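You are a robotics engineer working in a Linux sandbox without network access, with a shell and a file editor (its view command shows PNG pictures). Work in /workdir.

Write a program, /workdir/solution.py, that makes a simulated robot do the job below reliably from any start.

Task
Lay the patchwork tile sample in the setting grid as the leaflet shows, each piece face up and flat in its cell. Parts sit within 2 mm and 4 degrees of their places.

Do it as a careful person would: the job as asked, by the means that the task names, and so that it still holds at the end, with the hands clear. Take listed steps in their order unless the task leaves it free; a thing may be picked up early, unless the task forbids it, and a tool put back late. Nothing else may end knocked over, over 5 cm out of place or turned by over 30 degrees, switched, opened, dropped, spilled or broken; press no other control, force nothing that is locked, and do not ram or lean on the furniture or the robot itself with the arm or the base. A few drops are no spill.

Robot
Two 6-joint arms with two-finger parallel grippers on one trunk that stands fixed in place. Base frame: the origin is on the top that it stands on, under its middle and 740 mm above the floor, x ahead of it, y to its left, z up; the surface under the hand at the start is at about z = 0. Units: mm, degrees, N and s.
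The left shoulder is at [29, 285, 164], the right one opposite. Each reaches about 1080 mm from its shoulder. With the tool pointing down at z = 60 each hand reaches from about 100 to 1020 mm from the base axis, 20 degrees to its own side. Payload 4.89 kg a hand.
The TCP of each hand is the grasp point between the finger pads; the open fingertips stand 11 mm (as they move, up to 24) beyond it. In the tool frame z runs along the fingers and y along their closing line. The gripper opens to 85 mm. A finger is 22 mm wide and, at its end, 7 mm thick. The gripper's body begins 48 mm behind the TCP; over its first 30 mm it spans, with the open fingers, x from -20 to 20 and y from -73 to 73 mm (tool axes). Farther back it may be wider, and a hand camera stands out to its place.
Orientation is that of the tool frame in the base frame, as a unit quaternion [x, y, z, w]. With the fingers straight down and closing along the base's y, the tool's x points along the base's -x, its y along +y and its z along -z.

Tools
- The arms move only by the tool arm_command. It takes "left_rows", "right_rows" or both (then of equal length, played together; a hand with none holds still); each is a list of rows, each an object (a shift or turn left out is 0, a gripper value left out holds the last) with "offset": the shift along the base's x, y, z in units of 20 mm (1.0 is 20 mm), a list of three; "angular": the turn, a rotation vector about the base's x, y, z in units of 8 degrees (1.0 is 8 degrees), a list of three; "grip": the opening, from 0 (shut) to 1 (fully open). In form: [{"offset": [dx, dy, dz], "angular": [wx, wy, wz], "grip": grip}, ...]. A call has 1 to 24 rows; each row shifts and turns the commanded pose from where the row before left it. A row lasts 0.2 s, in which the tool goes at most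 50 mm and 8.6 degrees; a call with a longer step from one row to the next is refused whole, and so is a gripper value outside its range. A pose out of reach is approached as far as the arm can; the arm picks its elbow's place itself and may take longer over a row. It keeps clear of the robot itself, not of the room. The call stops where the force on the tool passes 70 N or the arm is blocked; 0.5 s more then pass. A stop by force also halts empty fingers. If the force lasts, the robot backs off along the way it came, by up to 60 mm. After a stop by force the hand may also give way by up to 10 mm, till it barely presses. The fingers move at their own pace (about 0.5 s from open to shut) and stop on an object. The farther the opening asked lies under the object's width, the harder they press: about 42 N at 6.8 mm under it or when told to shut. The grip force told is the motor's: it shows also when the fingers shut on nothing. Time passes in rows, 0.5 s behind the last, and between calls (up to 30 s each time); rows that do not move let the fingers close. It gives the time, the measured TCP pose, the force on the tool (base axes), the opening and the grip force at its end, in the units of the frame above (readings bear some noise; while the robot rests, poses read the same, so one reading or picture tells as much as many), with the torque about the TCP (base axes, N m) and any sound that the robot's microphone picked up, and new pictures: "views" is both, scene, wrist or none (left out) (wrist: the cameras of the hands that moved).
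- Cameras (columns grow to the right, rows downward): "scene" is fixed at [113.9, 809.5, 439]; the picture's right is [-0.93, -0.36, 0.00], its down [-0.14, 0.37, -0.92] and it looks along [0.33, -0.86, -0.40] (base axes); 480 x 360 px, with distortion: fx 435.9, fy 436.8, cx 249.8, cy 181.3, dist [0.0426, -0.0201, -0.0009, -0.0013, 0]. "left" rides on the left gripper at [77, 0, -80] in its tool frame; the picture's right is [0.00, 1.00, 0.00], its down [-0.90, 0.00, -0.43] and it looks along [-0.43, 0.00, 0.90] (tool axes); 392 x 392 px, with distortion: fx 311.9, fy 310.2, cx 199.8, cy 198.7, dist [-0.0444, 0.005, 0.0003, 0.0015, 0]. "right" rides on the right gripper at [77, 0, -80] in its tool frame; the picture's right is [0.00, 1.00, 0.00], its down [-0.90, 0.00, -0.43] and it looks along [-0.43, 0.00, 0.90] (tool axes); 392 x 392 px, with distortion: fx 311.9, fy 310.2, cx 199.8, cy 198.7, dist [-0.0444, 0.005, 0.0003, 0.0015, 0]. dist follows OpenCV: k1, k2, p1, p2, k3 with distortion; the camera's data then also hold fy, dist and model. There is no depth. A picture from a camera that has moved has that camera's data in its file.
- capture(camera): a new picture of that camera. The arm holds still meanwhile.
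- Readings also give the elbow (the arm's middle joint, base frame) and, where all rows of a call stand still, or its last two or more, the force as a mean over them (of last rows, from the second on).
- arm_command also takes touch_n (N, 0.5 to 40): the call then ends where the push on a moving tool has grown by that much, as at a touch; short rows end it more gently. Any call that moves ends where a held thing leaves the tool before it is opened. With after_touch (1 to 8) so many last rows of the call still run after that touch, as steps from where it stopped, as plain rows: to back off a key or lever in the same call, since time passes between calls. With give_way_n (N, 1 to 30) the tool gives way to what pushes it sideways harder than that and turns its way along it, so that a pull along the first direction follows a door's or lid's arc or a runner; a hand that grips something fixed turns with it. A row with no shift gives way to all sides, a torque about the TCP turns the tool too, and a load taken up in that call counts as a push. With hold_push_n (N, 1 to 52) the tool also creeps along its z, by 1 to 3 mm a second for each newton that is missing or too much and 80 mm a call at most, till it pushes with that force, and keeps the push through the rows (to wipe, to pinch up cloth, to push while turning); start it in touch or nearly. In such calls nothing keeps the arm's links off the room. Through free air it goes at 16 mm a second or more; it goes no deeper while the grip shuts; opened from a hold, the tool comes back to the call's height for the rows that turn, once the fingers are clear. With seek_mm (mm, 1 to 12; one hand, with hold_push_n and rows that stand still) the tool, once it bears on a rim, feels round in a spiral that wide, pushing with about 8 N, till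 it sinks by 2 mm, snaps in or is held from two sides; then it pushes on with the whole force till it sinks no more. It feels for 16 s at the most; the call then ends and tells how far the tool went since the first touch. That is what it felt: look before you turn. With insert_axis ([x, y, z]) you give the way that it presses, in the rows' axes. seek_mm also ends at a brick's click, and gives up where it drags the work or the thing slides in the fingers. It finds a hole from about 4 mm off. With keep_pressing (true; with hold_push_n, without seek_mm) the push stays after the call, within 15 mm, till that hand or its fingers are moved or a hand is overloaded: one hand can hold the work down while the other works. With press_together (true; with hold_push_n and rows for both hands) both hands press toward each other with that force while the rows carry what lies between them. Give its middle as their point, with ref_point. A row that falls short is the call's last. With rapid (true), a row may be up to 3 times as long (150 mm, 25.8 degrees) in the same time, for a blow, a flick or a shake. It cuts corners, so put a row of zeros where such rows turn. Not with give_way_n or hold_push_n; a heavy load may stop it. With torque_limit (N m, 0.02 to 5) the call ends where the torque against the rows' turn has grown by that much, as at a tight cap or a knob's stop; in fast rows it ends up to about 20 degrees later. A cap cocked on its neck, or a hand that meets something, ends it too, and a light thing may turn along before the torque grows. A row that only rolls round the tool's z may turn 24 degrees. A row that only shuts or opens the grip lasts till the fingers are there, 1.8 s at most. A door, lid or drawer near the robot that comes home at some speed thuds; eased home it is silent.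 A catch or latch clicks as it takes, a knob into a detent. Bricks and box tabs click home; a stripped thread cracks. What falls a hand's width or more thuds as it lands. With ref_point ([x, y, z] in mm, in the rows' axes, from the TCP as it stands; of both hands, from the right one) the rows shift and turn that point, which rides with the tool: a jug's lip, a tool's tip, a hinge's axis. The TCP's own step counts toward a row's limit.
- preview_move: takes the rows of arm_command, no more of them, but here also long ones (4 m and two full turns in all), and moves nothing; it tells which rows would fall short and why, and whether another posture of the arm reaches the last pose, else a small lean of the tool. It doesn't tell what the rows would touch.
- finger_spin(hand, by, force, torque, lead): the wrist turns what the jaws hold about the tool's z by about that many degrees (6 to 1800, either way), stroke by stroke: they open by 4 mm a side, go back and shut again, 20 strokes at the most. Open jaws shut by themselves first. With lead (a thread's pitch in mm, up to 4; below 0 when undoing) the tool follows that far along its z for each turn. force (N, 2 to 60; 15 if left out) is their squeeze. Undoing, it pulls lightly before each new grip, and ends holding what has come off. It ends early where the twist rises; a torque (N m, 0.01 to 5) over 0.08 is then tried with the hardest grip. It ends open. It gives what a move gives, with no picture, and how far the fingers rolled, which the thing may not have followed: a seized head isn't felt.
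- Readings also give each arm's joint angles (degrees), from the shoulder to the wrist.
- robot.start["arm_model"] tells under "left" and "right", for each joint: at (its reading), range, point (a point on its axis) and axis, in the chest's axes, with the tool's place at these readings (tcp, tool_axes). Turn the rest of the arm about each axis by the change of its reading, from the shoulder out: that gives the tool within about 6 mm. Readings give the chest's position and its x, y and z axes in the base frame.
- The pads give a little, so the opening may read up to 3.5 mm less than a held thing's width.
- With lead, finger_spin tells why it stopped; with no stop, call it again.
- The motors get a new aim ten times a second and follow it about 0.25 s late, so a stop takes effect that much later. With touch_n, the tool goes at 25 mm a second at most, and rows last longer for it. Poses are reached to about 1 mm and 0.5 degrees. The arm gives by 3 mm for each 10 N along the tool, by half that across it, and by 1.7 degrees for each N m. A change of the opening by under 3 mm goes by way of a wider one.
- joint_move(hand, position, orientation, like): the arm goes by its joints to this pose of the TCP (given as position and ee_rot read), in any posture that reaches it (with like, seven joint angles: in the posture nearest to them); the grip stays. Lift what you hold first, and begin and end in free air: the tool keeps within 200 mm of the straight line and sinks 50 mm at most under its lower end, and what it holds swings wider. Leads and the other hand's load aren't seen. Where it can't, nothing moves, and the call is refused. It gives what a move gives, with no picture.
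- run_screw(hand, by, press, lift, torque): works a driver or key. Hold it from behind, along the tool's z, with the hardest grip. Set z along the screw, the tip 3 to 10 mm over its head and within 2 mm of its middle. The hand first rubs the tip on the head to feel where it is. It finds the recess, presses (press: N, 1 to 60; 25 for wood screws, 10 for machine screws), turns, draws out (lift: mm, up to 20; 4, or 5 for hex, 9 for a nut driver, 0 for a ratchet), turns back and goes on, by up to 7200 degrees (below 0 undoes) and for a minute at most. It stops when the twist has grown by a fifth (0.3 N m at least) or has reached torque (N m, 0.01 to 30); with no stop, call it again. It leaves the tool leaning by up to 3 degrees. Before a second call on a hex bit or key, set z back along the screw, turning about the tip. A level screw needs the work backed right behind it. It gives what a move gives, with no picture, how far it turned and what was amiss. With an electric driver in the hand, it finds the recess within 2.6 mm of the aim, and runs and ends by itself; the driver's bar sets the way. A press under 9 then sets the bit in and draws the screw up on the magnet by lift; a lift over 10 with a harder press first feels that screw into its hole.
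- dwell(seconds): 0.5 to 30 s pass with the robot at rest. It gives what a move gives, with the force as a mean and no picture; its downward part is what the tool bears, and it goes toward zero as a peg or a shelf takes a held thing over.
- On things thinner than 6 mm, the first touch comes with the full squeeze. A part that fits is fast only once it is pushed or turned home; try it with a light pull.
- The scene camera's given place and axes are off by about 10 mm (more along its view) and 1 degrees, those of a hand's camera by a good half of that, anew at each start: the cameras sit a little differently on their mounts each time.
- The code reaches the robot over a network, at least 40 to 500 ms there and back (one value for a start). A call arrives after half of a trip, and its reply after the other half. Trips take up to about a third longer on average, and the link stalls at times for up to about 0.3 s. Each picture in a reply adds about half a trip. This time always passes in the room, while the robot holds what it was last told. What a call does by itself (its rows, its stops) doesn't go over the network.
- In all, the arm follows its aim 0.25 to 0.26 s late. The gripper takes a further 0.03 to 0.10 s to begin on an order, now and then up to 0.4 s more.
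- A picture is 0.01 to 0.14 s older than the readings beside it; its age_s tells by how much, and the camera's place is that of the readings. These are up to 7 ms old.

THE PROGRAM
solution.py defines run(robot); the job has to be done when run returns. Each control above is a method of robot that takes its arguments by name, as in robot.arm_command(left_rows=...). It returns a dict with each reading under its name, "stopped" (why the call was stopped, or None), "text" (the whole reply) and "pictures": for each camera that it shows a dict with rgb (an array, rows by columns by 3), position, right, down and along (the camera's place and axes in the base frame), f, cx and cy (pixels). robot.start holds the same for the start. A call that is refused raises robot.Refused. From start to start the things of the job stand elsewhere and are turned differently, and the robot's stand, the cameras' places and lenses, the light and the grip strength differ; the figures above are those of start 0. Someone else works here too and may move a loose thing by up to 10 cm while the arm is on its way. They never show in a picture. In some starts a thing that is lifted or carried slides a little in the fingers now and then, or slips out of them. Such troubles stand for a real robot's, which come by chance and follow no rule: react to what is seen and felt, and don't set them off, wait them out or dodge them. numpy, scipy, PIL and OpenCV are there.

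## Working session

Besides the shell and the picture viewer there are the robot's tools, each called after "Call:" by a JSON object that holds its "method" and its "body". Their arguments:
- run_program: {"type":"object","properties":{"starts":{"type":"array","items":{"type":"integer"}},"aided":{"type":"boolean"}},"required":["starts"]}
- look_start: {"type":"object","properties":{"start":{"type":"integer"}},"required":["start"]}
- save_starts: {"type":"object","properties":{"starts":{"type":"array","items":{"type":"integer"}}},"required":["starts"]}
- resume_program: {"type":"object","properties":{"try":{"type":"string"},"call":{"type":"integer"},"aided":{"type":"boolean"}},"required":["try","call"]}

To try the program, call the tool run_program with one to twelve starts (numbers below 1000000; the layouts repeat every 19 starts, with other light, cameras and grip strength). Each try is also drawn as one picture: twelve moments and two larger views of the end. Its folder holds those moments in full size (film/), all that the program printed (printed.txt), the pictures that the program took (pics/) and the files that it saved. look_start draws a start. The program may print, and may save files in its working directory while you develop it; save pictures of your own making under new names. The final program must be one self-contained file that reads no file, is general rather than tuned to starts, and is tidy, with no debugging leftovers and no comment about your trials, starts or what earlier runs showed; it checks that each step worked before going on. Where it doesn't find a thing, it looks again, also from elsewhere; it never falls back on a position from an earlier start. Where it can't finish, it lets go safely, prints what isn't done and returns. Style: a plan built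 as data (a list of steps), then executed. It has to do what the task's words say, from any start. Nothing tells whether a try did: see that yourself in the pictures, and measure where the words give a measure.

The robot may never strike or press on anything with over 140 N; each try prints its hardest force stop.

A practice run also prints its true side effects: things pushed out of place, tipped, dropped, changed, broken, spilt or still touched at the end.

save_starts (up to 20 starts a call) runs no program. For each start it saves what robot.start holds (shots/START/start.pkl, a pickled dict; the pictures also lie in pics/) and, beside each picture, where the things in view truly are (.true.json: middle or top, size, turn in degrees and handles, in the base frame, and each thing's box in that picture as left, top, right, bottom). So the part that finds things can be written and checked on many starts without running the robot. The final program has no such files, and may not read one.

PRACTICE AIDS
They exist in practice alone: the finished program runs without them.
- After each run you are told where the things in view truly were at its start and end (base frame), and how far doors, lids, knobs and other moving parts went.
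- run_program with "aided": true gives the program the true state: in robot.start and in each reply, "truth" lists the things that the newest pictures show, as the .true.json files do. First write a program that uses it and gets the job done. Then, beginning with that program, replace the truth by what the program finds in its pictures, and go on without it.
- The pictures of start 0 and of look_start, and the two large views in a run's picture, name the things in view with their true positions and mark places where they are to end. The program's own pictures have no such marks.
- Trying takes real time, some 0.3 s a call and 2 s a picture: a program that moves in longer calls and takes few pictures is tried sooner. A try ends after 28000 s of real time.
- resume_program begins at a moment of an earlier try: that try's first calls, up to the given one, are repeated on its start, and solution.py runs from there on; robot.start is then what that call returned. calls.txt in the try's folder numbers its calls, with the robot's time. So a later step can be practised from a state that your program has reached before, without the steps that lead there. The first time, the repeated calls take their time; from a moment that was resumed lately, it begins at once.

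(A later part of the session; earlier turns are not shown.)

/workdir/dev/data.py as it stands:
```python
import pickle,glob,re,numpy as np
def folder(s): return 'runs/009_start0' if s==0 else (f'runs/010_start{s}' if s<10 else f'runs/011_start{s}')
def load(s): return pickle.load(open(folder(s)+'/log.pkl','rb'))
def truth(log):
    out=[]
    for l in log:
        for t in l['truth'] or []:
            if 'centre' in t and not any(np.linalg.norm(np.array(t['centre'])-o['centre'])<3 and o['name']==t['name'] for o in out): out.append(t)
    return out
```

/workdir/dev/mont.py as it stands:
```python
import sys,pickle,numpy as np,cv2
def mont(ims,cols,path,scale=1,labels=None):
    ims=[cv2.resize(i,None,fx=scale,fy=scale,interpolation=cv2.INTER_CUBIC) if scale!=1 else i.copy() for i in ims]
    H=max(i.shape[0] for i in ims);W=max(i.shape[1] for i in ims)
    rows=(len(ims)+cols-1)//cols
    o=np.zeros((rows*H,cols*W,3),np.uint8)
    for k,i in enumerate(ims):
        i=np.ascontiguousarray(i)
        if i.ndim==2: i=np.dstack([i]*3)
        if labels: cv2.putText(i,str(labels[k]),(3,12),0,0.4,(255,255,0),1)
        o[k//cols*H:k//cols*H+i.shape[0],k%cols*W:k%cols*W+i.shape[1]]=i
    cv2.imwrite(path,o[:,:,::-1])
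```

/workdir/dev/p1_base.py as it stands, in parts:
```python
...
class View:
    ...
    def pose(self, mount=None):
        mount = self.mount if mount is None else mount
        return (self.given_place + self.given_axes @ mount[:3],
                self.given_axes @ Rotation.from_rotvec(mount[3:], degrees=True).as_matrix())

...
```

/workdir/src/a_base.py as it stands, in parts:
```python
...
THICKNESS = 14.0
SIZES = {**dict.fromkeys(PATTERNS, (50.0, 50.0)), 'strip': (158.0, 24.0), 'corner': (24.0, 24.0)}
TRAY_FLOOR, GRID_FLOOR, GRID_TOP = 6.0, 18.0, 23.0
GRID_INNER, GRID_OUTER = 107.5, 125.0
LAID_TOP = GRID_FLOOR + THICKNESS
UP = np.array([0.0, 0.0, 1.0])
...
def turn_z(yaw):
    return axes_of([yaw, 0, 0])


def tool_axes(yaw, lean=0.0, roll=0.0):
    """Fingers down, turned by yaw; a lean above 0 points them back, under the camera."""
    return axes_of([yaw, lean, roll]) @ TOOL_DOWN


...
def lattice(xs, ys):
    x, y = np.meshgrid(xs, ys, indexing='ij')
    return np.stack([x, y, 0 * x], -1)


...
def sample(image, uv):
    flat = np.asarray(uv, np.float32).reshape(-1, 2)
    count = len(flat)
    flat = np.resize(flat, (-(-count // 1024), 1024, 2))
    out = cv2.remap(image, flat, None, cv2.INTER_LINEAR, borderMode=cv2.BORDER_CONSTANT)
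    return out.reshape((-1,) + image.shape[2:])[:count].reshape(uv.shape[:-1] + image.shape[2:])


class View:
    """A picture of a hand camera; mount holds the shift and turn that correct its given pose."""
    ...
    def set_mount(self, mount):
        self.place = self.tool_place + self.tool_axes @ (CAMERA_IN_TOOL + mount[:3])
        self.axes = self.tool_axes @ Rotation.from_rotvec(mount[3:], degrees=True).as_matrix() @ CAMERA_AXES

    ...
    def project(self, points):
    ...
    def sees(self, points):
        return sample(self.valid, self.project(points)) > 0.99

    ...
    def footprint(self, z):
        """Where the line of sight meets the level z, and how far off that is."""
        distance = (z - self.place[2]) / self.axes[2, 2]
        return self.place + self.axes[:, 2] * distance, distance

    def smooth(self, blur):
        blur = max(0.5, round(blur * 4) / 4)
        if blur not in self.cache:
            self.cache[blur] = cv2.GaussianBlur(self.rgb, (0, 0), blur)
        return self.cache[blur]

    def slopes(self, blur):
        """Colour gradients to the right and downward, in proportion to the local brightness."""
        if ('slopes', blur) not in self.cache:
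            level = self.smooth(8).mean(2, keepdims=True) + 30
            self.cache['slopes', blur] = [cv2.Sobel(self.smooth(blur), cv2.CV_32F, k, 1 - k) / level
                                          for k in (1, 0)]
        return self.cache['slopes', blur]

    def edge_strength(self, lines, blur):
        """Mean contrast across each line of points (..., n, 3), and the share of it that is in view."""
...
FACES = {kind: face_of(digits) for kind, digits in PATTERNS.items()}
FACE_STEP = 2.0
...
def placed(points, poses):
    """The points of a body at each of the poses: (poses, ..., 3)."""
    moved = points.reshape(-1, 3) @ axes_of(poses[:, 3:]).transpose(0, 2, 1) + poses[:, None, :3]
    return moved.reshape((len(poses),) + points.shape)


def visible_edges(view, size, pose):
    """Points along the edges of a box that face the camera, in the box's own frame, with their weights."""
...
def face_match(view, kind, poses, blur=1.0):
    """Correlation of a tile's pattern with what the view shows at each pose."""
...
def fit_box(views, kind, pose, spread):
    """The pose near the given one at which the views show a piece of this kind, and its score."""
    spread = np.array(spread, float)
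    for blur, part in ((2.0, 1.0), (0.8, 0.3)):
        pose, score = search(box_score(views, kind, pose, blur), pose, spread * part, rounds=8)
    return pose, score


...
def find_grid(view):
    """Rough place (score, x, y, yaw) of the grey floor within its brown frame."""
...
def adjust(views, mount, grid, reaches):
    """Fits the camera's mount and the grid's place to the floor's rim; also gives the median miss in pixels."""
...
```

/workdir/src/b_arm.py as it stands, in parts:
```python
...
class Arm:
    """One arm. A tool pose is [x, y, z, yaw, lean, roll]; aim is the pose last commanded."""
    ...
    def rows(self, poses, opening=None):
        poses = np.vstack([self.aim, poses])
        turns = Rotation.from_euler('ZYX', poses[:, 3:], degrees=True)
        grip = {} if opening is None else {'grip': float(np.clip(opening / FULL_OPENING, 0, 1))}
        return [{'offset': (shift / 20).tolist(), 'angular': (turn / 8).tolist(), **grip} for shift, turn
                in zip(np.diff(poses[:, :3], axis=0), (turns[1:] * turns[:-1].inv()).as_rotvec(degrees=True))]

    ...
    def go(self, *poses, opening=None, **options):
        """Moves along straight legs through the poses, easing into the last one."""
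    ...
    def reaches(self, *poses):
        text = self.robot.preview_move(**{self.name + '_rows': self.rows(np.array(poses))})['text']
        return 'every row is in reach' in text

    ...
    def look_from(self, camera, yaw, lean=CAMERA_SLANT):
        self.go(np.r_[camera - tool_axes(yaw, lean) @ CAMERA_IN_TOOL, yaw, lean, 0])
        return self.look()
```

Call:
{"method": "run_program", "body": {"starts": [0], "aided": true}}

```text
start 0: the program ran to its end; ended at 224 s after 169 calls; force stops 0; side effects: none; picture: runs/013_start0/film.png
truly, at the start (base frame, mm): star tile middle [350.0, 285.0, 13.0], turned -92.0 degrees; flower tile middle [148.0, 196.0, 7.0], turned -132.0 degrees; diamond tile middle [431.0, 247.0, 13.0], turned 49.0 degrees; diamond tile middle [350.0, 203.0, 13.0], turned -92.0 degrees; scroll tile middle [265.0, 307.0, 13.0], turned -151.0 degrees; wheel tile middle [268.0, 203.0, 13.0], turned -88.0 degrees; flower tile middle [172.0, 84.0, 7.0], turned -153.0 degrees; wheel tile middle [621.0, 331.0, 7.0], turned -84.0 degrees; star tile middle [350.0, 367.0, 13.0], turned -88.0 degrees; border strip middle [382.0, -199.0, 13.0], turned -90.0 degrees; corner piece middle [212.0, -433.0, 7.0], turned -32.0 degrees; border strip middle [382.0, -256.0, 13.0], turned -90.0 degrees; corner piece middle [393.0, -431.0, 7.0], turned 175.0 degrees; border strip middle [382.0, -313.0, 13.0], turned -90.0 degrees; corner piece middle [156.0, -109.0, 7.0], turned -1.0 degrees; border strip middle [382.0, -370.0, 13.0], turned -90.0 degrees
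truly, at the end (base frame, mm): star tile middle [350.0, -5.0, 25.0], turned -90.0 degrees; flower tile middle [148.0, 196.0, 7.0], turned -132.0 degrees; diamond tile middle [431.0, 247.0, 13.0], turned 49.0 degrees; diamond tile middle [350.0, 203.0, 13.0], turned -92.0 degrees; scroll tile middle [265.0, 307.0, 13.0], turned -151.0 degrees; wheel tile middle [268.0, 203.0, 13.0], turned -88.0 degrees; flower tile middle [172.0, 84.0, 7.0], turned -153.0 degrees; wheel tile middle [621.0, 331.0, 7.0], turned -84.0 degrees; star tile middle [350.0, 367.0, 13.0], turned -88.0 degrees; border strip middle [382.0, -199.0, 13.0], turned -90.0 degrees; corner piece middle [212.0, -433.0, 7.0], turned -32.0 degrees; border strip middle [382.0, -256.0, 13.0], turned -90.0 degrees; corner piece middle [393.0, -431.0, 7.0], turned 175.0 degrees; border strip middle [382.0, -313.0, 13.0], turned -90.0 degrees; corner piece middle [156.0, -109.0, 7.0], turned -1.0 degrees; border strip middle [382.0, -370.0, 13.0], turned -90.0 degrees
 2.89 [350.0, 285.0, 13.0] -92.0 0 True 50.2
 inhand [-0.06  0.07 18.45] [ 0.15 -0.39 -0.65] 2.28
 low True [0.19 0.22 0.25] [ 0.18  0.26 -0.11] [-0.11  0.04 18.55] [-0.1 -0.1 -0.3]
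OFF [0 0] -> [ 0.78  0.22 -2.36  0.08  0.17  0.21] 2.84 [350.0, -5.0, 25.0] -90.0 0
 pick [350.79  -4.72  29.23   0.01  -0.44   0.16] 2.79 [350.0, -5.0, 25.0] -90.0 0 True 50.0
 inhand [ 0.64  0.03 18.67] [-0.32 -0.13 -0.41] 2.32
 low True [ 0.09 -0.33  0.03] [ 0.3  -0.4   0.04] [ 0.64 -0.05 18.57] [-0.6 -0.7 -0.5]
OFF [0 1] -> [ 0.5   0.32 -2.57  0.73 -0.13  0.13] 2.82 [350.0, -5.0, 25.0] -90.0 0
 pick [350.31  -4.79  29.27   0.25  -0.55  -0.14] 2.75 [350.0, -5.0, 25.0] -90.0 0 True 49.8
 inhand [ 0.06  0.04 18.14] [-0.1  -0.54 -0.64] 2.31
 low True [ 0.27 -0.12  0.16] [-0.01 -0.08  0.18] [ 0.06  0.05 18.06] [ 0.1  0.3 -0.6]
OFF [0.  1.6] -> [ 0.54 -0.   -2.81 -0.19 -0.46 -0.14] 2.81 [350.0, -5.0, 25.0] -90.0 0
 pick [350.8   -4.83  28.95  -0.17  -0.71   0.42] 2.73 [350.0, -5.0, 25.0] -90.0 0 True 50.2
 inhand [ 0.13  0.02 18.6 ] [ 0.   -0.36 -0.61] 2.28
 low True [ 0.   -0.14  0.3 ] [-0.04 -0.39  0.22] [ 0.1  -0.03 18.62] [-0.1 -0.4  0.2]
OFF [0.  2.2] -> [ 0.39 -0.35 -1.38  0.17  1.16 -0.19] 2.78 [350.0, -5.0, 25.0] -90.0 0
 pick [350.81  -4.91  29.56   0.21   0.08  -0.11] 2.68 [350.0, -5.0, 25.0] -90.0 0 True 50.1
 inhand [-0.61  0.03 19.02] [-0.13 -0.42 -0.35] 2.25
 low False [ 0.14  0.18 -0.22] [ 0.09  0.11 -0.53] [-0.59  0.01 18.99] [ 0.1 -0.3 -0.3]
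OFF [1.6 0. ] -> [ 0.48  0.21 -2.58  0.72 -0.08  0.03] 2.81 [350.0, -5.0, 25.0] -89.0 0
 pick [350.37  -4.7   29.52   0.86  -0.37   0.73] 2.74 [350.0, -5.0, 25.0] -89.0 0 True 50.2
 inhand [-0.13  0.05 18.24] [-0.62 -0.71 -0.72] 2.28
 low True [0.06 0.2  0.06] [ 0.13  0.42 -0.45] [-0.1   0.   18.27] [-0.4 -0.1 -0.4]
OFF [ 1.5 -1.5] -> [ 0.83 -0.31 -2.4   0.54  0.08 -0.24] 2.78 [350.0, -5.0, 25.0] -89.0 0
 pick [350.25  -5.31  29.8    0.25   0.03  -0.79] 2.72 [350.0, -5.0, 25.0] -89.0 0 True 50.0
 inhand [ 0.    0.06 18.43] [-0.25 -0.55 -0.97] 2.28
 low False [0.43 0.31 0.07] [0.44 0.2  0.05] [ 0.02 -0.01 18.37] [-0.3 -0.1 -1.4]
OFF [2.2 0. ] -> [ 0.56 -0.15 -2.54 -0.42  0.22 -0.32] 2.77 [350.0, -5.0, 25.0] -90.0 0
 pick [350.6   -5.71  29.68  -0.29   0.11   0.47] 2.75 [350.0, -5.0, 25.0] -90.0 0 True 50.1
 inhand [-0.58 -0.02 18.55] [-0.06 -0.29 -0.78] 2.3
 low False [-0.49 -0.08 -0.35] [-0.26  0.03 -0.57] [-0.63 -0.02 18.6 ] [ 0.4 -0.2 -0.4]
OFF [0 3] -> [ 0.83  0.1  -2.71  0.33  0.    0.09] 2.81 [350.0, -5.0, 25.0] -90.0 0
```

```bash
cd /workdir && head -3 runs/013_start0/printed.txt && cat > dev/t2.py <<'E'
import sys;sys.path.insert(0,'dev')
from mont import *
exec(open('src/a_base.py').read())
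np.set_printoptions(precision=2,suppress=True,linewidth=200)
L=pickle.load(open('runs/013_start0/log.pkl','rb'))
V=[View(l['pic'],np.zeros(6)) for l in L if l['tag']=='cal']
for GRID_INNER in (106.5,107.5,108.5,109.5,110.5):
    for v in V: v.set_mount(np.zeros(6))
    m,g,r=adjust([V[0],V[1],V[7]],np.zeros(6),[350,-5,0],(16,8,3))
    for v in V: v.set_mount(m)
    m,g,r=adjust(V,m,g,(8,3,2)); print(GRID_INNER,m,g,round(r,3))
ims=[[l for l in L if l['tag']==t][k]['pic']['rgb'] for t,k in (('cal',3),('cal',2),('low',1),('after',1))]
mont(ims,2,'tmp/a.png',2)
E
python3 dev/t2.py
```

```text
[-4.36 -0.02 13.57 -0.28  0.42  0.23] [348.72  -5.43   0.1 ] 0.06426698503078124
[-3.72  0.2  13.99 -0.28  0.27  0.33] [349.87  -5.04   0.01] 0.10116529976639757 [ 1.11  0.42 -0.87] [0.17 0.15 0.16]
 pick [350.6  284.8   17.55  -2.3   -0.58  -0.47] 2.89 [350.0, 285.0, 13.0] -92.0 0 True 50.2
106.5 [-3.79  0.34 16.47 -0.24  0.03  0.3 ] [348.73  -5.48   0.05] 0.164
107.5 [-3.72  0.23 13.99 -0.27  0.27  0.32] [348.76  -5.47   0.02] 0.1
108.5 [-3.64 -0.03 11.51 -0.35  0.5   0.37] [348.77  -5.47  -0.05] 0.11
109.5 [-3.54 -0.26  8.99 -0.42  0.72  0.4 ] [348.78  -5.47  -0.1 ] 0.173
110.5 [-3.38 -0.9   6.4  -0.6   0.92  0.49] [348.79  -5.46  -0.23] 0.229
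```

View /workdir/tmp/a.png

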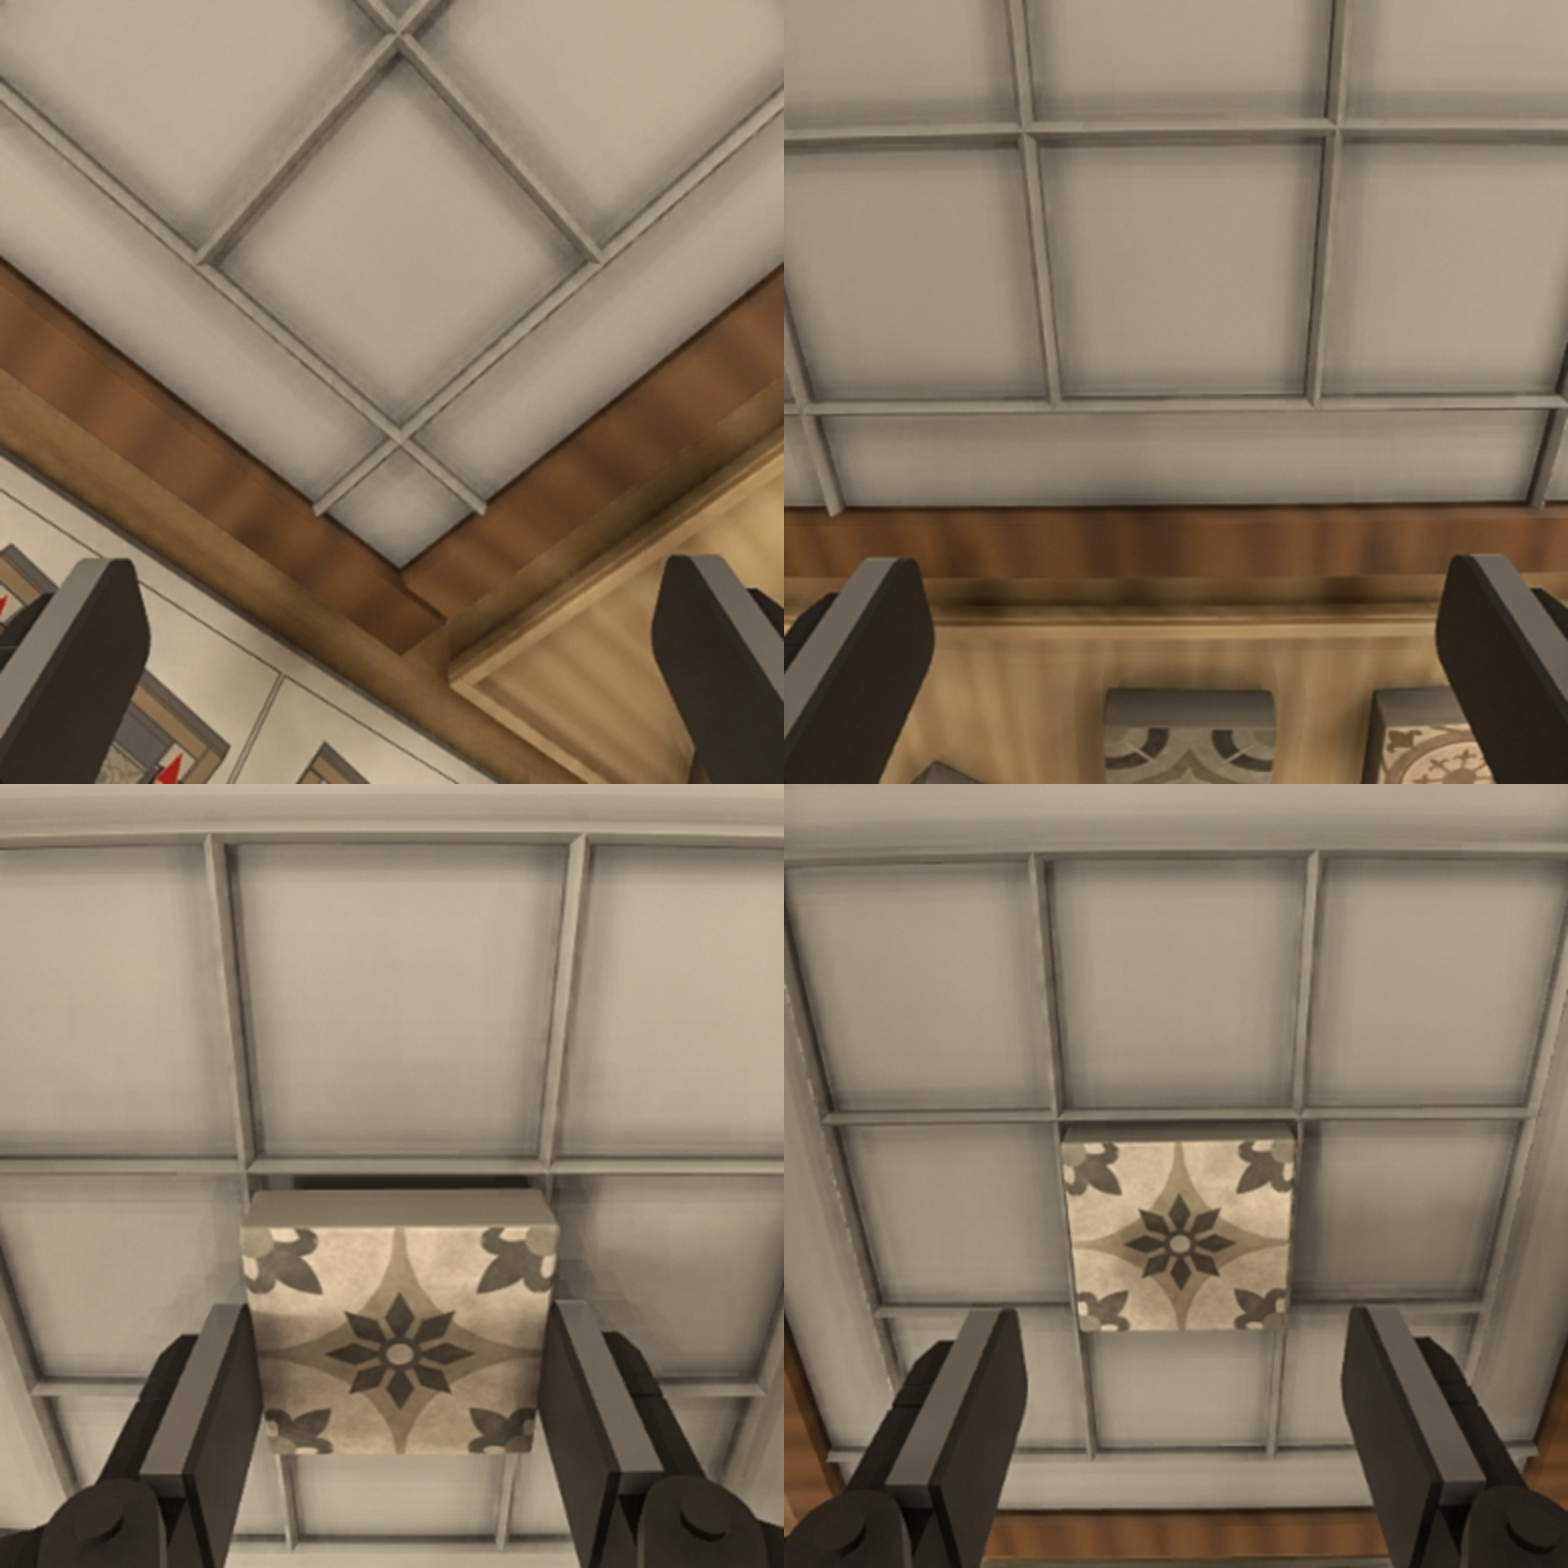

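```bash
cd /workdir && sed -i 's/GRID_INNER, GRID_OUTER = 107.5, 125.0/GRID_INNER, GRID_OUTER = 108.0, 125.0/' src/a_base.py
python3 - <<'E'
import sys;sys.path.insert(0,'dev')
from mont import *
import glob
for f in sorted(glob.glob('runs/*/log.pkl')):
    L=pickle.load(open(f,'rb'))
    r=[l for l in L if isinstance(l,dict) and l.get('tag')=='room']
    if r:
        print(f,[np.round(l['pic']['position']) for l in r]); R=r
mont([l['pic']['rgb'][::-1,::-1] for l in R],3,'tmp/a.png',1.5)
E
```

```text
runs/009_start0/log.pkl [array([ 210., -155.,  247.]), array([ 221., -148.,  236.]), array([ 253., -105.,  300.])]
```

View /workdir/tmp/a.png

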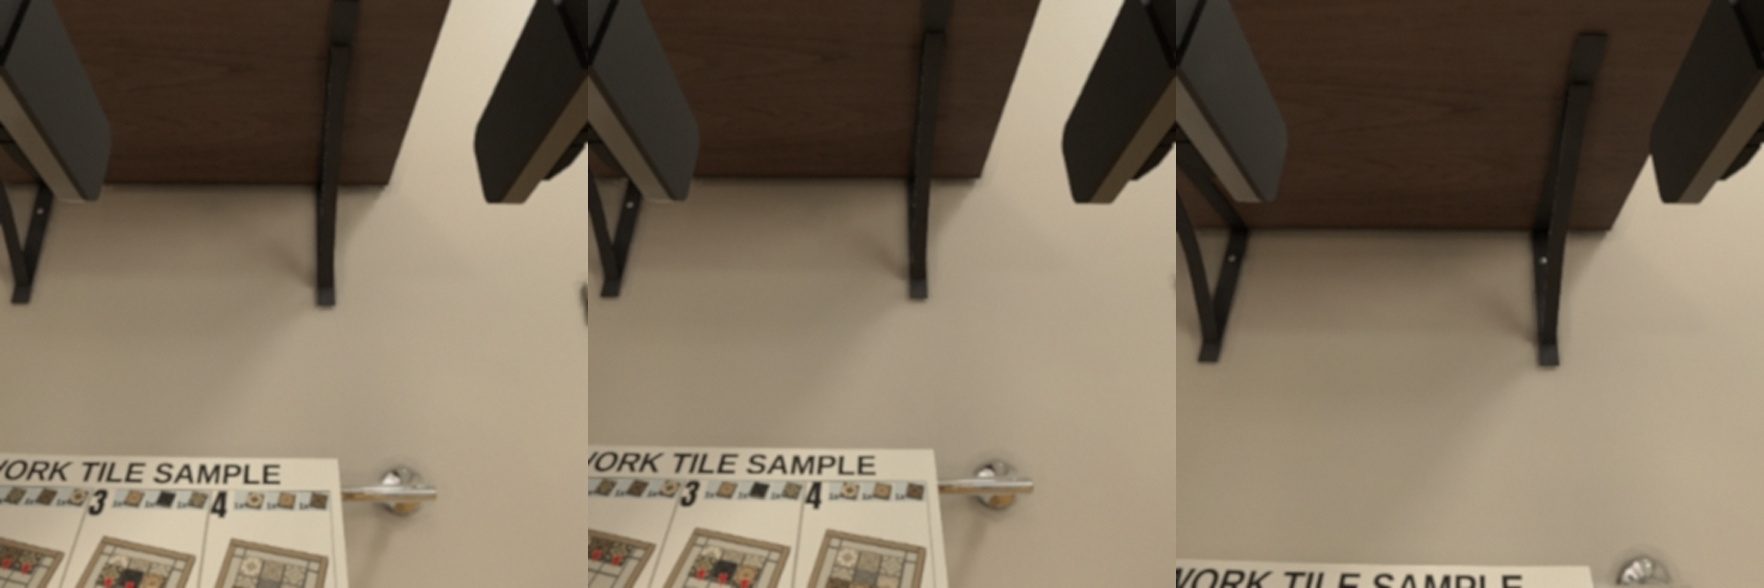

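```bash
cd /workdir && cat > dev/exp3.py <<'E'
import pickle
def run(robot):
    np.set_printoptions(precision=1,suppress=True,linewidth=200)
    L,R=Arm(robot,'left'),Arm(robot,'right')
    for a in (L,R): a.go([min(a.pose[0],400),a.pose[1],275,0,0,0])
    R.go([400,-450,275,0,0,0])
    gx,gy=350,45
    V=[L.look_from(np.array(c,float),0,lean).picture for c,lean in (((gx+190,gy+340,370),-5),((gx+100,gy+340,250),-45),((gx+100,gy+450,300),-35))]
    pickle.dump(V,open('room.pkl','wb'))
    L.go([330,330,120,-20,0,0],opening=45)
    for az in (-100,-60,-20,40):
        L.go(np.r_[L.base+300*turn_z(az)[:2,0],100,az,0,0] if az>-80 else [150,150,100,az,0,0])
        for lean in (35,45,55,65):
            out=[]
            for r in (130,115,100,85):
                tip=np.r_[L.base+r*turn_z(az)[:2,0],10]
                p=np.r_[tip-tool_axes(az,lean)[:,2]*22,az,lean,0]
                ok=L.reaches(np.r_[L.base+230*turn_z(az)[:2,0],60,az,lean,0],p)
                out.append(int(ok))
                if not ok: break
            print(az,lean,out,end='; ')
        print()
    print(robot.preview_move(left_rows=L.rows(np.array([p])))['text'])
E
cat src/a_base.py src/b_arm.py dev/exp3.py > solution.py
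```

```text
(no output)
```

Call:
{"method": "run_program", "body": {"starts": [1]}}

```text
start 1: the program ran to its end; ended at 36 s after 67 calls; force stops 0; side effects: none; picture: runs/014_start1/film.png
truly, at the start (base frame, mm): star tile middle [167.0, 77.0, 7.0], turned 32.0 degrees; flower tile middle [256.0, 325.0, 13.0], turned -85.0 degrees; diamond tile middle [628.0, 353.0, 7.0], turned -13.0 degrees; diamond tile middle [662.0, 458.0, 7.0], turned 154.0 degrees; scroll tile middle [264.0, 418.0, 13.0], turned -17.0 degrees; wheel tile middle [164.0, 301.0, 7.0], turned -91.0 degrees; flower tile middle [149.0, 223.0, 7.0], turned -142.0 degrees; wheel tile middle [412.0, 417.0, 13.0], turned 10.0 degrees; star tile middle [342.0, 270.0, 13.0], turned -37.0 degrees; border strip middle [382.0, -150.0, 13.0], turned -90.0 degrees; corner piece middle [171.0, -143.0, 7.0], turned 154.0 degrees; border strip middle [382.0, -207.0, 13.0], turned -90.0 degrees; corner piece middle [113.0, -200.0, 7.0], turned 174.0 degrees; border strip middle [382.0, -264.0, 13.0], turned -90.0 degrees; corner piece middle [268.0, -330.0, 13.0], turned -105.0 degrees; border strip middle [382.0, -321.0, 13.0], turned -90.0 degrees
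truly, at the end (base frame, mm): flower tile middle [256.0, 325.0, 13.0], turned -85.0 degrees; diamond tile middle [628.0, 353.0, 7.0], turned -13.0 degrees; diamond tile middle [662.0, 458.0, 7.0], turned 154.0 degrees; scroll tile middle [264.0, 418.0, 13.0], turned -17.0 degrees; wheel tile middle [412.0, 417.0, 13.0], turned 10.0 degrees; star tile middle [342.0, 270.0, 13.0], turned -37.0 degrees; border strip middle [382.0, -150.0, 13.0], turned -90.0 degrees; corner piece middle [171.0, -143.0, 7.0], turned 154.0 degrees; border strip middle [382.0, -207.0, 13.0], turned -90.0 degrees; border strip middle [382.0, -264.0, 13.0], turned -90.0 degrees; corner piece middle [268.0, -330.0, 13.0], turned -105.0 degrees; border strip middle [382.0, -321.0, 13.0], turned -90.0 degrees; corner piece middle [202.0, -309.0, 7.0], turned -1.0 degrees; fingertip towel middle [280.0, 610.0, 23.0]; fingertip towel middle [454.0, 579.0, 19.0]; blue pyjama top middle [324.0, -500.0, 29.0]
-100 35 [0]; -100 45 [0]; -100 55 [0]; -100 65 [0]; 
-60 35 [1, 1, 1, 0]; -60 45 [1, 1, 1, 0]; -60 55 [1, 1, 1, 1]; -60 65 [1, 1, 1, 1]; 
-20 35 [1, 1, 1, 0]; -20 45 [1, 1, 1, 0]; -20 55 [1, 1, 1, 1]; -20 65 [1, 1, 1, 1]; 
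40 35 [1, 1, 1, 0]; 40 45 [1, 1, 1, 0]; 40 55 [1, 1, 1, 1]; 40 65 [1, 1, 1, 1]; 
every row is in reach
```

```bash
cd /workdir && python3 - <<'E'
import sys;sys.path.insert(0,'dev')
from mont import *
import glob
V=pickle.load(open(sorted(glob.glob('runs/*/room.pkl'))[-1],'rb'))
mont([p['rgb'] for p in V],3,'tmp/a.png',1)
E
```

```text
(no output)
```

View /workdir/tmp/a.png

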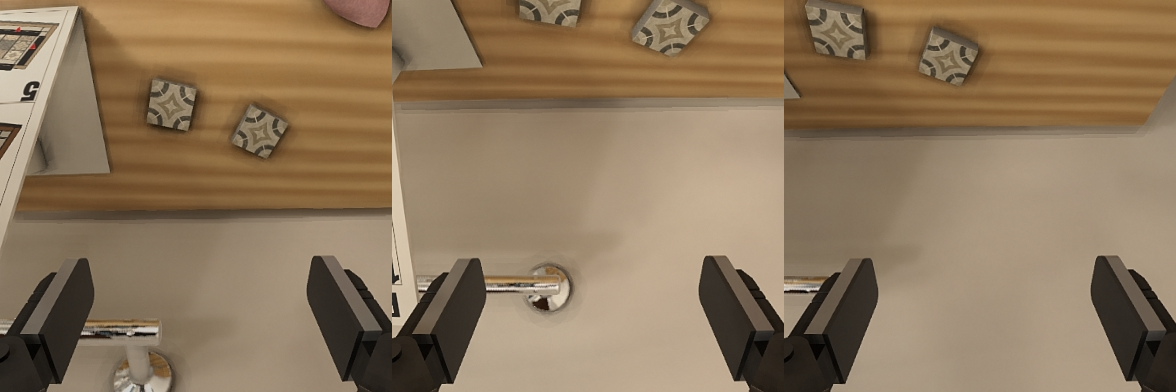

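```bash
cd /workdir && python3 - <<'E'
import pickle,glob
exec(open('src/a_base.py').read())
np.set_printoptions(precision=1,suppress=True)
V=[View(p,np.zeros(6)) for p in pickle.load(open(sorted(glob.glob('runs/*/room.pkl'))[-1],'rb'))]
for v in V: v.set_mount(np.array([2,-1,-8,0,0,0.]))
def tri(obs,x0,z=None):
    f=lambda x:np.concatenate([V[k].project(x)-uv for k,uv in obs]+([[(x[2]-z)*10]] if z is not None else []))
    o=least_squares(f,x0);return o.x,np.abs(o.fun).max().round(1)
print('rail end',tri([(0,(160,333)),(1,(168,286))],[700,350,230.]))
print('rose',tri([(0,(143,380)),(1,(156,287))],[700,350,230.]))
print('foot',tri([(0,(109,173)),(1,(90,68))],[700,250,0.]))
print('leaflet corner',tri([(0,(80,7))],[520,250,0.],0))
print('table edge',tri([(0,(300,209))],[720,450,0.],0))
E
```

```text
rail end (array([733.7, 354.3, 236. ]), np.float64(0.1))
rose (array([801.9, 334.3, 232.5]), np.float64(0.3))
foot (array([717.2, 260.6,   2.8]), np.float64(0.2))
leaflet corner (array([523.8, 256.4,  -0. ]), np.float64(0.0))
table edge (array([776.5, 526.3,  -0. ]), np.float64(0.0))
```

```bash
cd /workdir
cat > dev/exp3.py <<'E'
def run(robot):
    L,R=Arm(robot,'left'),Arm(robot,'right')
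    for a in (L,R): a.go([min(a.pose[0],400),a.pose[1],275,0,0,0])
    R.go([400,-450,200,0,0,0])
    L.go([300,200,120,-30,0,0],opening=85)
    why=set()
    for x,y in ((33,296),(86,285),(107,310),(79,190),(165,370)):
        rad=np.degrees(np.arctan2(y-420,x-60)); print((x,y),round(rad))
        for lean in (20,30,40,50,60):
            out=''
            for yaw in range(-135,46,15):
                tip=np.array([x,y,10.]); A=tool_axes(yaw,lean)
                p=np.r_[tip-A[:,2]*17,yaw,lean,0]
                q=p.copy(); q[:3]+=turn_z(yaw)[:,0]*60+UP*30
                t=robot.preview_move(left_rows=L.rows(np.array([[300,200,120,yaw,lean,0],q,p])))['text']
                ok='every row is in reach' in t
                if not ok and x==33 and lean==40 and yaw in(-105,-60,-15): why.add(t)
                out+='#' if ok else '.'
            print('  ',lean,out)
    print('\n'.join(why))
E
cat src/a_base.py src/b_arm.py dev/exp3.py > solution.py
```

```text
(no output)
```

Call:
{"method": "run_program", "body": {"starts": [17]}}

```text
start 17: the program ran to its end; ended at 36 s after 329 calls; force stops 0; side effects: none; picture: runs/015_start17/film.png
truly, at the start (base frame, mm): star tile middle [288.0, 287.0, 13.0], turned -9.0 degrees; diamond tile middle [247.0, 193.0, 13.0], turned 28.0 degrees; scroll tile middle [575.0, 451.0, 7.0], turned 15.0 degrees; wheel tile middle [122.0, -55.0, 7.0], turned -92.0 degrees; flower tile middle [202.0, 369.0, 13.0], turned 74.0 degrees; wheel tile middle [403.0, 279.0, 13.0], turned 177.0 degrees; star tile middle [300.0, 367.0, 13.0], turned -88.0 degrees; border strip middle [332.0, -199.0, 13.0], turned -90.0 degrees; corner piece middle [198.0, -422.0, 11.0], turned -100.0 degrees; border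 strip middle [332.0, -257.0, 13.0], turned -90.0 degrees; corner piece middle [121.0, 11.0, 7.0], turned -18.0 degrees; border strip middle [287.0, -317.0, 13.0], turned 92.0 degrees; corner piece middle [245.0, -432.0, 7.0], turned -27.0 degrees; border strip middle [391.0, -441.0, 7.0], turned -89.0 degrees; corner piece middle [128.0, -290.0, 7.0], turned -10.0 degrees; tile leaflet middle [563.0, -7.0, 133.0], turned -91.0 degrees
truly, at the end (base frame, mm): star tile middle [288.0, 287.0, 13.0], turned -9.0 degrees; flower tile middle [112.0, 119.0, 7.0], turned 117.0 degrees; scroll tile middle [575.0, 451.0, 7.0], turned 15.0 degrees; wheel tile middle [122.0, -55.0, 7.0], turned -92.0 degrees; flower tile middle [202.0, 369.0, 13.0], turned 74.0 degrees; wheel tile middle [403.0, 279.0, 13.0], turned 177.0 degrees; border strip middle [332.0, -199.0, 13.0], turned -90.0 degrees; border strip middle [332.0, -257.0, 13.0], turned -90.0 degrees; corner piece middle [121.0, 11.0, 7.0], turned -18.0 degrees; border strip middle [287.0, -317.0, 13.0], turned 92.0 degrees; corner piece middle [245.0, -432.0, 7.0], turned -27.0 degrees; border strip middle [391.0, -441.0, 7.0], turned -89.0 degrees; corner piece middle [128.0, -290.0, 7.0], turned -10.0 degrees; tile board middle [300.0, 285.0, 5.0], turned -90.0 degrees; setting grid middle [300.0, -5.0, 12.0], turned -90.0 degrees; blue pyjama top middle [274.0, -550.0, 29.0]
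(33, 296) -102
   20 .............
   30 ####.........
   40 #####........
   50 #..###.......
   60 ....###......
(86, 285) -79
   20 .............
   30 .#####.......
   40 #######......
   50 #..#####.....
   60 ...######....
(107, 310) -67
   20 .............
   30 ...###.......
   40 ..#####......
   50 ..######.....
   60 ...#####.....
(79, 190) -85
   20 ##########...
   30 ..#########..
   40 ...########..
   50 ...########..
   60 ...########..
(165, 370) -25
   20 .............
   30 ......###....
   40 ......####...
   50 .....#####...
   60 .....######..
left hand would fall short: row 2, 3 (row 2: the arm would meet the robot's body; short by 25.0 mm and 0.0 degrees; no clear posture reaches the last pose from here)
left hand would fall short: row 3 (row 3: the arm would meet the robot's body; short by 12.0 mm and 0.0 degrees; no clear posture reaches the last pose from here; it does with the tool turned by [5.0, 12.0, 7.0] degrees about the base axes)
```

```bash
cd /workdir && cat > src/a2_find.py <<'E'

# ------------------------------------------------------------------ finding things

def level_image(view, z, yaw, step, image):
    """The picture laid onto the level z: its points (rows along yaw), their values and which are in view."""
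    centre, distance = view.footprint(z)
    count = round(min(distance, 420) * 0.95 / step)
    points = lattice(*[step * np.arange(-count, count + 1)] * 2) @ turn_z(yaw).T + centre
    uv = view.project(points)
    return points, sample(image, uv), (sample(view.valid, uv) > 0.99).astype(np.uint8)


def peaks(score, points, least):
    found = (score == cv2.dilate(score, np.ones((7, 7)))) & (score > least)
    return zip(score[found], points[found])


def tile_hints(view, z):
    """Places (score, kind, pose) where the view resembles a tile's pattern."""
    blur = 0.5 * FACE_STEP * view.picture['f'] / view.footprint(z)[1]
    for yaw in np.arange(0, 90, 7.5):
        points, grey, _ = level_image(view, z, yaw, FACE_STEP, view.smooth(blur)[..., 1])
        middles = (points[11:-12, 11:-12] + points[12:-11, 12:-11]) / 2
        for kind, face in FACES.items():
            match = cv2.matchTemplate(grey, face, cv2.TM_CCOEFF_NORMED)
            for score, point in peaks(match, middles, 0.45):
                if view.sees(point):
                    yield score, kind, np.r_[point, yaw, 0, 0]


def outline_hints(view, z):
    """Places (score, kind, pose) where the view shows the outline of a strip or a corner piece."""
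    step = 1.5
    colour = np.log(view.smooth(0.6 * step * view.picture['f'] / view.footprint(z)[1]) + 12)
    for yaw in np.arange(0, 90, 3.0):
        points, image, seen = level_image(view, z, yaw, step, colour)
        seen = cv2.erode(seen, np.ones((3, 3)))
        edges = [np.linalg.norm(cv2.Sobel(image, cv2.CV_32F, k, 1 - k, scale=1 / 8), axis=2) for k in (0, 1)]
        edges = [np.sqrt(np.maximum(edges[k] - 0.5 * edges[1 - k], 0)) * seen for k in (0, 1)]
        shapes = [('strip', 0), ('strip', 90)] + [('corner', 0)] * (yaw % 9 == 0)
        for kind, turn in shapes:
            span = np.array(SIZES[kind][::-1] if turn else SIZES[kind]) / step
            sides = []
            for axis in (0, 1):
                run = int(span[1 - axis] / 2) * 2 - 1
                line = cv2.blur(edges[axis], (1, run) if axis else (run, 1))
                sides += [np.roll(line, sign * round(span[axis] / 2), axis) for sign in (-1, 1)]
            score = (np.mean(sides, 0) + np.min(sides, 0)) / 2
            for value, point in peaks(score, points, 0.13):
                yield value, kind, np.r_[point, yaw + turn, 0, 0]


def gap_to_box(points, size, pose):
    """Level distance of points from a box's outline; below 0 inside it."""
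    local = np.abs((points[..., :2] - pose[:2]) @ turn_z(pose[3])[:2, :2]) - np.array(size) / 2
    return np.linalg.norm(np.maximum(local, 0), axis=-1) + np.minimum(local.max(-1), 0)


def features(view, kind, pose):
    size = np.array(SIZES[kind])
    lines, weights = visible_edges(view, size, pose)
    top = lines[:, 0, 2] + lines[:, -1, 2] == 0
    strength, seen = view.edge_strength(placed(lines[top], pose[None])[0], 0.8)
    strength = strength[seen > 0.5]
    if len(strength) < 2: return None
    ticks = [np.linspace(-1, 1, int(s / 4)) * (s / 2 - 4) for s in size]
    inside = placed(lattice(*ticks), pose[None])[0]
    ring = lattice(*[np.linspace(-1, 1, int(s / 4)) * (s / 2 + 18) for s in size])
    ring = placed(np.vstack([ring[0], ring[-1], ring[:, 0], ring[:, -1]]) - THICKNESS * UP, pose[None])[0]
    inside, ring = inside[view.sees(inside)], ring[view.sees(ring)]
    if len(inside) < 8 or len(ring) < 4: return None
    uv = view.project(inside)
    rough = np.sqrt(sum((sample(slope, uv) ** 2).sum(-1) for slope in view.slopes(0.8)))
    colour, around = (np.median(sample(view.smooth(0.75), view.project(p)), 0) for p in (inside, ring))
    match = face_match(view, kind, pose[None])[0] if kind in FACES else 0
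    return np.r_[strength.min(), strength.mean(), np.sqrt(np.percentile(rough, 70)), match, colour, around, seen.mean()]

E
cat > dev/t_find.py <<'E'
import sys,time,json;sys.path.insert(0,'dev')
from data import *
exec(open('src/a_base.py').read());exec(open('src/a2_find.py').read())
np.set_printoptions(precision=2,suppress=True,linewidth=200)
cv2.setNumThreads(1)
def alltruth(s,L):
    T=truth(L)
    for f in glob.glob(f'shots/{s}/**/*.true.json',recursive=True):
        for t in json.load(open(f))['things']:
            if not any(np.linalg.norm(np.array(t['centre'])-o['centre'])<3 and o['name']==t['name'] for o in T): T.append(t)
    return T
def kindof(t): return {'border':'strip'}.get(t['name'].split()[0],t['name'].split()[0])
def prep(s):
    L=load(s); import os
    f=f'tmp/cal_{s}.pkl'
    if os.path.exists(f): C=pickle.load(open(f,'rb'))
    else:
        g=max(find_grid(View(l['pic'],np.zeros(6))) for l in L if l['tag']=='first')[1:]; C={}
        for cam in ('left','right'):
            c=[l for l in L if l['cam']==cam and l['tag']=='cal']
            b=np.mean([l['place']-View(l['pic'],np.zeros(6)).tool_place for l in c],0)
            V=[View({**l['pic'],'position':l['pic']['position']+b},np.zeros(6)) for l in c]
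            m,g2,r=adjust(V,np.zeros(6),g,(16,8,3,2)); C[cam]=m,b,g2,r
        pickle.dump(C,open(f,'wb'))
    V=[View({**l['pic'],'position':l['pic']['position']+C[l['cam']][1]},C[l['cam']][0]) for l in L if l['tag']=='survey']
    return L,V,C['left'][2]
if __name__=='__main__':
  out=[]
  for s in map(int,sys.argv[2:]):
    L,V,g=prep(s); T=[t for t in alltruth(s,L) if 'size' in t and t['size'][2]==14]
    t0=time.time()
    for k,v in enumerate(V):
        for hints,n in ((list(tile_hints(v,17)),12),(list(outline_hints(v,17)),0)):
            hints.sort(key=lambda h:-h[0]); kept=[]
            for h in hints:
                grp=lambda k:'t' if k in FACES else k
                same=[q for q in kept if grp(q[1])==grp(h[1])]
                if len(same)<12 and all(gap_to_box(h[2],SIZES[q[1]],q[2])>0 for q in same): kept.append(h)
            for sc,kind,p in kept:
                p,fs=fit_box([v],kind,p,[1.5,1.5,2.5,2.5 if kind!='strip' else 1,1,1])
                f=features(v,kind,p)
                if f is None: continue
                t=min(T,key=lambda t:np.hypot(*(t['centre'][:2]-p[:2])))
                d=np.hypot(*(t['centre'][:2]-p[:2]))
                out.append((s,k,kind,sc,fs,p,f,d<9 and kindof(t)==kind,t,d))
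    print(s,time.time()-t0,flush=True)
  pickle.dump(out,open(sys.argv[1],'wb'))
E
(OMP_NUM_THREADS=1 python3 dev/t_find.py tmp/f0.pkl 0 2 4 6 8 10 12 14 16 18 & OMP_NUM_THREADS=1 python3 dev/t_find.py tmp/f1.pkl 1 3 5 7 9 11 13 15 17; wait) | tail -4
```

```text
Traceback (most recent call last):
  File "/workdir/dev/t_find.py", line 33, in <module>
    for hints,n in ((list(tile_hints(v,17)),12),(list(outline_hints(v,17)),0)):
                                                 ~~~~^^^^^^^^^^^^^^^^^^^^^
  File "<string>", line 40, in outline_hints
TypeError: can't multiply sequence by non-int of type 'numpy.bool'
Traceback (most recent call last):
  File "/workdir/dev/t_find.py", line 33, in <module>
    for hints,n in ((list(tile_hints(v,17)),12),(list(outline_hints(v,17)),0)):
                                                 ~~~~^^^^^^^^^^^^^^^^^^^^^
  File "<string>", line 40, in outline_hints
TypeError: can't multiply sequence by non-int of type 'numpy.bool'
```

```bash
cd /workdir && sed -i "s/shapes = \[('strip', 0), ('strip', 90)\] + \[('corner', 0)\] \* (yaw % 9 == 0)/shapes = [('strip', 0), ('strip', 90)] + ([('corner', 0)] if yaw % 9 == 0 else [])/" src/a2_find.py && time (OMP_NUM_THREADS=1 python3 dev/t_find.py tmp/f0.pkl 0 2 4 6 8 10 12 14 16 18 & OMP_NUM_THREADS=1 python3 dev/t_find.py tmp/f1.pkl 1 3 5 7 9 11 13 15 17; wait) | tail -4
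```

```text
Still running in the background as job /tmp/bash_jobs.1000/014bcffb8dc1 (pid 2704).
```

```bash
cd /workdir && cat /tmp/bash_jobs.1000/014bcffb8dc1/std*; cat > dev/t_stat.py <<'E'
import sys;sys.path.insert(0,'dev')
from t_find import *
O=pickle.load(open('tmp/f0.pkl','rb'))+pickle.load(open('tmp/f1.pkl','rb'))
def feat(o):
    f=o[6]; c,a=np.log(f[4:7]+12),np.log(f[7:10]+12)
    return np.r_[o[3],f[:4],c[1]-a[1],(c[2]-c[0])-(a[2]-a[0]),(c[1]-c[0])-(a[1]-a[0]),a[2]-a[0],c[2]-c[0],f[10]]
print('hint minE meanE rough match dLum dBlue dGreen aBlue cBlue seen')
for kind in SIZES:
    for ok in (True,False):
        F=np.array([feat(o) for o in O if o[2]==kind and o[7]==ok])
        print(kind,ok,len(F))
        for q in ((1,10,50,99) if ok else (1,50,90,99)):
            if kind in('strip','corner'): print('   ',q,np.percentile(F,q,axis=0))
        if kind in FACES: print('   match',np.percentile(F[:,4],[1,5,10,50,90,99,100]),'hint',np.percentile(F[:,0],[1,5,50,99]))
for s in range(19):
    L=load(s);T=[t for t in alltruth(s,L) if 'size' in t and t['size'][2]==14]
    for t in T:
        n=[o for o in O if o[0]==s and o[7] and o[8]['centre']==t['centre'] or (o[0]==s and o[7] and np.hypot(*(np.array(t['centre'])[:2]-o[5][:2]))<9)]
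        if not n: print('MISSED',s,t['name'],t['centre'])
E
python3 dev/t_stat.py
```

```text
real	9m58.528s
user	18m36.549s
sys	0m7.153s
15 54.356197357177734
16 65.35490036010742
17 61.25436735153198
18 58.65358924865723
hint minE meanE rough match dLum dBlue dGreen aBlue cBlue seen
star True 81
   match [0.94 0.97 0.97 0.98 0.98 0.99 0.99] hint [0.64 0.85 0.94 0.98]
star False 1415
   match [0.46 0.47 0.48 0.53 0.57 0.6  0.62] hint [0.45 0.46 0.51 0.59]
flower True 79
   match [0.78 0.86 0.91 0.94 0.96 0.96 0.96] hint [0.58 0.67 0.82 0.93]
flower False 0Traceback (most recent call last):
  File "/workdir/dev/t_stat.py", line 14, in <module>
    if kind in FACES: print('   match',np.percentile(F[:,4],[1,5,10,50,90,99,100]),'hint',np.percentile(F[:,0],[1,5,50,99]))
                                                     ~^^^^^
IndexError: too many indices for array: array is 1-dimensional, but 2 were indexed
```

```bash
cd /workdir && sed -i 's/        print(kind,ok,len(F))/        print(kind,ok,len(F))\n        if not len(F): continue/' dev/t_stat.py && python3 dev/t_stat.py | tail -n +7
```

```text
   match [0.78 0.86 0.91 0.94 0.96 0.96 0.96] hint [0.58 0.67 0.82 0.93]
flower False 0
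diamond True 79
   match [0.87 0.92 0.94 0.97 0.97 0.97 0.97] hint [0.74 0.76 0.88 0.96]
diamond False 0
scroll True 30
   match [0.69 0.79 0.8  0.84 0.85 0.85 0.86] hint [0.56 0.59 0.75 0.83]
scroll False 0
wheel True 84
   match [0.76 0.84 0.91 0.96 0.96 0.97 0.97] hint [0.52 0.69 0.86 0.96]
wheel False 3
   match [0.47 0.47 0.48 0.5  0.51 0.52 0.52] hint [0.46 0.46 0.48 0.48]
strip True 73
    1 [ 0.25  0.04  0.66  0.3   0.   -0.96  0.17  0.03 -0.78 -0.28  0.77]
    10 [ 0.35  0.09  0.76  0.31  0.   -0.89  0.29  0.07 -0.57 -0.19  1.  ]
    50 [ 0.47  0.63  1.08  0.34  0.   -0.78  0.36  0.1  -0.48 -0.12  1.  ]
    99 [ 0.61  0.96  1.28  0.61  0.    0.19  0.56  0.21 -0.33 -0.02  1.  ]
strip False 1751
    1 [ 0.2   0.    0.35  0.46  0.   -0.49 -0.37 -0.18 -0.74 -0.76  0.89]
    50 [ 0.25  0.14  0.52  0.7   0.    0.01  0.01  0.01 -0.52 -0.5   1.  ]
    90 [ 0.29  0.29  0.89  0.95  0.    0.33  0.17  0.08 -0.24 -0.24  1.  ]
    99 [0.35 0.55 1.07 1.07 0.   0.68 0.48 0.31 0.15 0.3  1.  ]
corner True 164
    1 [ 0.27  0.32  0.64  0.26  0.   -0.39 -0.42 -0.1  -0.75 -1.01  0.91]
    10 [ 0.31  0.44  0.78  0.29  0.   -0.15 -0.36 -0.06 -0.69 -0.89  1.  ]
    50 [ 0.43  0.84  1.14  0.37  0.    0.16 -0.15  0.03 -0.58 -0.77  1.  ]
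    99 [ 0.78  1.6   1.85  0.73  0.    0.61  0.56  0.23 -0.28  0.04  1.  ]
corner False 1660
    1 [ 0.24  0.04  0.44  0.35  0.   -1.07 -0.39 -0.22 -0.76 -0.79  0.92]
    50 [ 0.29  0.42  0.7   1.01  0.    0.04  0.17  0.06 -0.5  -0.31  1.  ]
    90 [ 0.36  0.64  0.92  1.25  0.    0.48  0.37  0.16 -0.15 -0.13  1.  ]
    99 [0.43 0.83 1.17 1.49 0.   0.72 0.68 0.39 0.22 0.37 1.  ]
MISSED 0 border strip [382.0, -199.0, 13.0]
MISSED 1 border strip [382.0, -150.0, 13.0]
MISSED 3 border strip [378.0, -249.0, 13.0]
MISSED 5 border strip [390.0, -143.0, 13.0]
MISSED 6 border strip [386.0, -154.0, 13.0]
MISSED 8 border strip [382.0, -249.0, 13.0]
MISSED 9 border strip [332.0, -150.0, 13.0]
MISSED 10 border strip [386.0, -340.0, 13.0]
MISSED 11 border strip [386.0, -53.0, 13.0]
MISSED 13 border strip [392.0, -348.0, 13.0]
MISSED 14 border strip [382.0, -149.0, 13.0]
MISSED 17 border strip [332.0, -199.0, 13.0]
MISSED 17 diamond tile [33.0, 296.0, 7.0]
MISSED 18 border strip [382.0, -250.0, 13.0]
```

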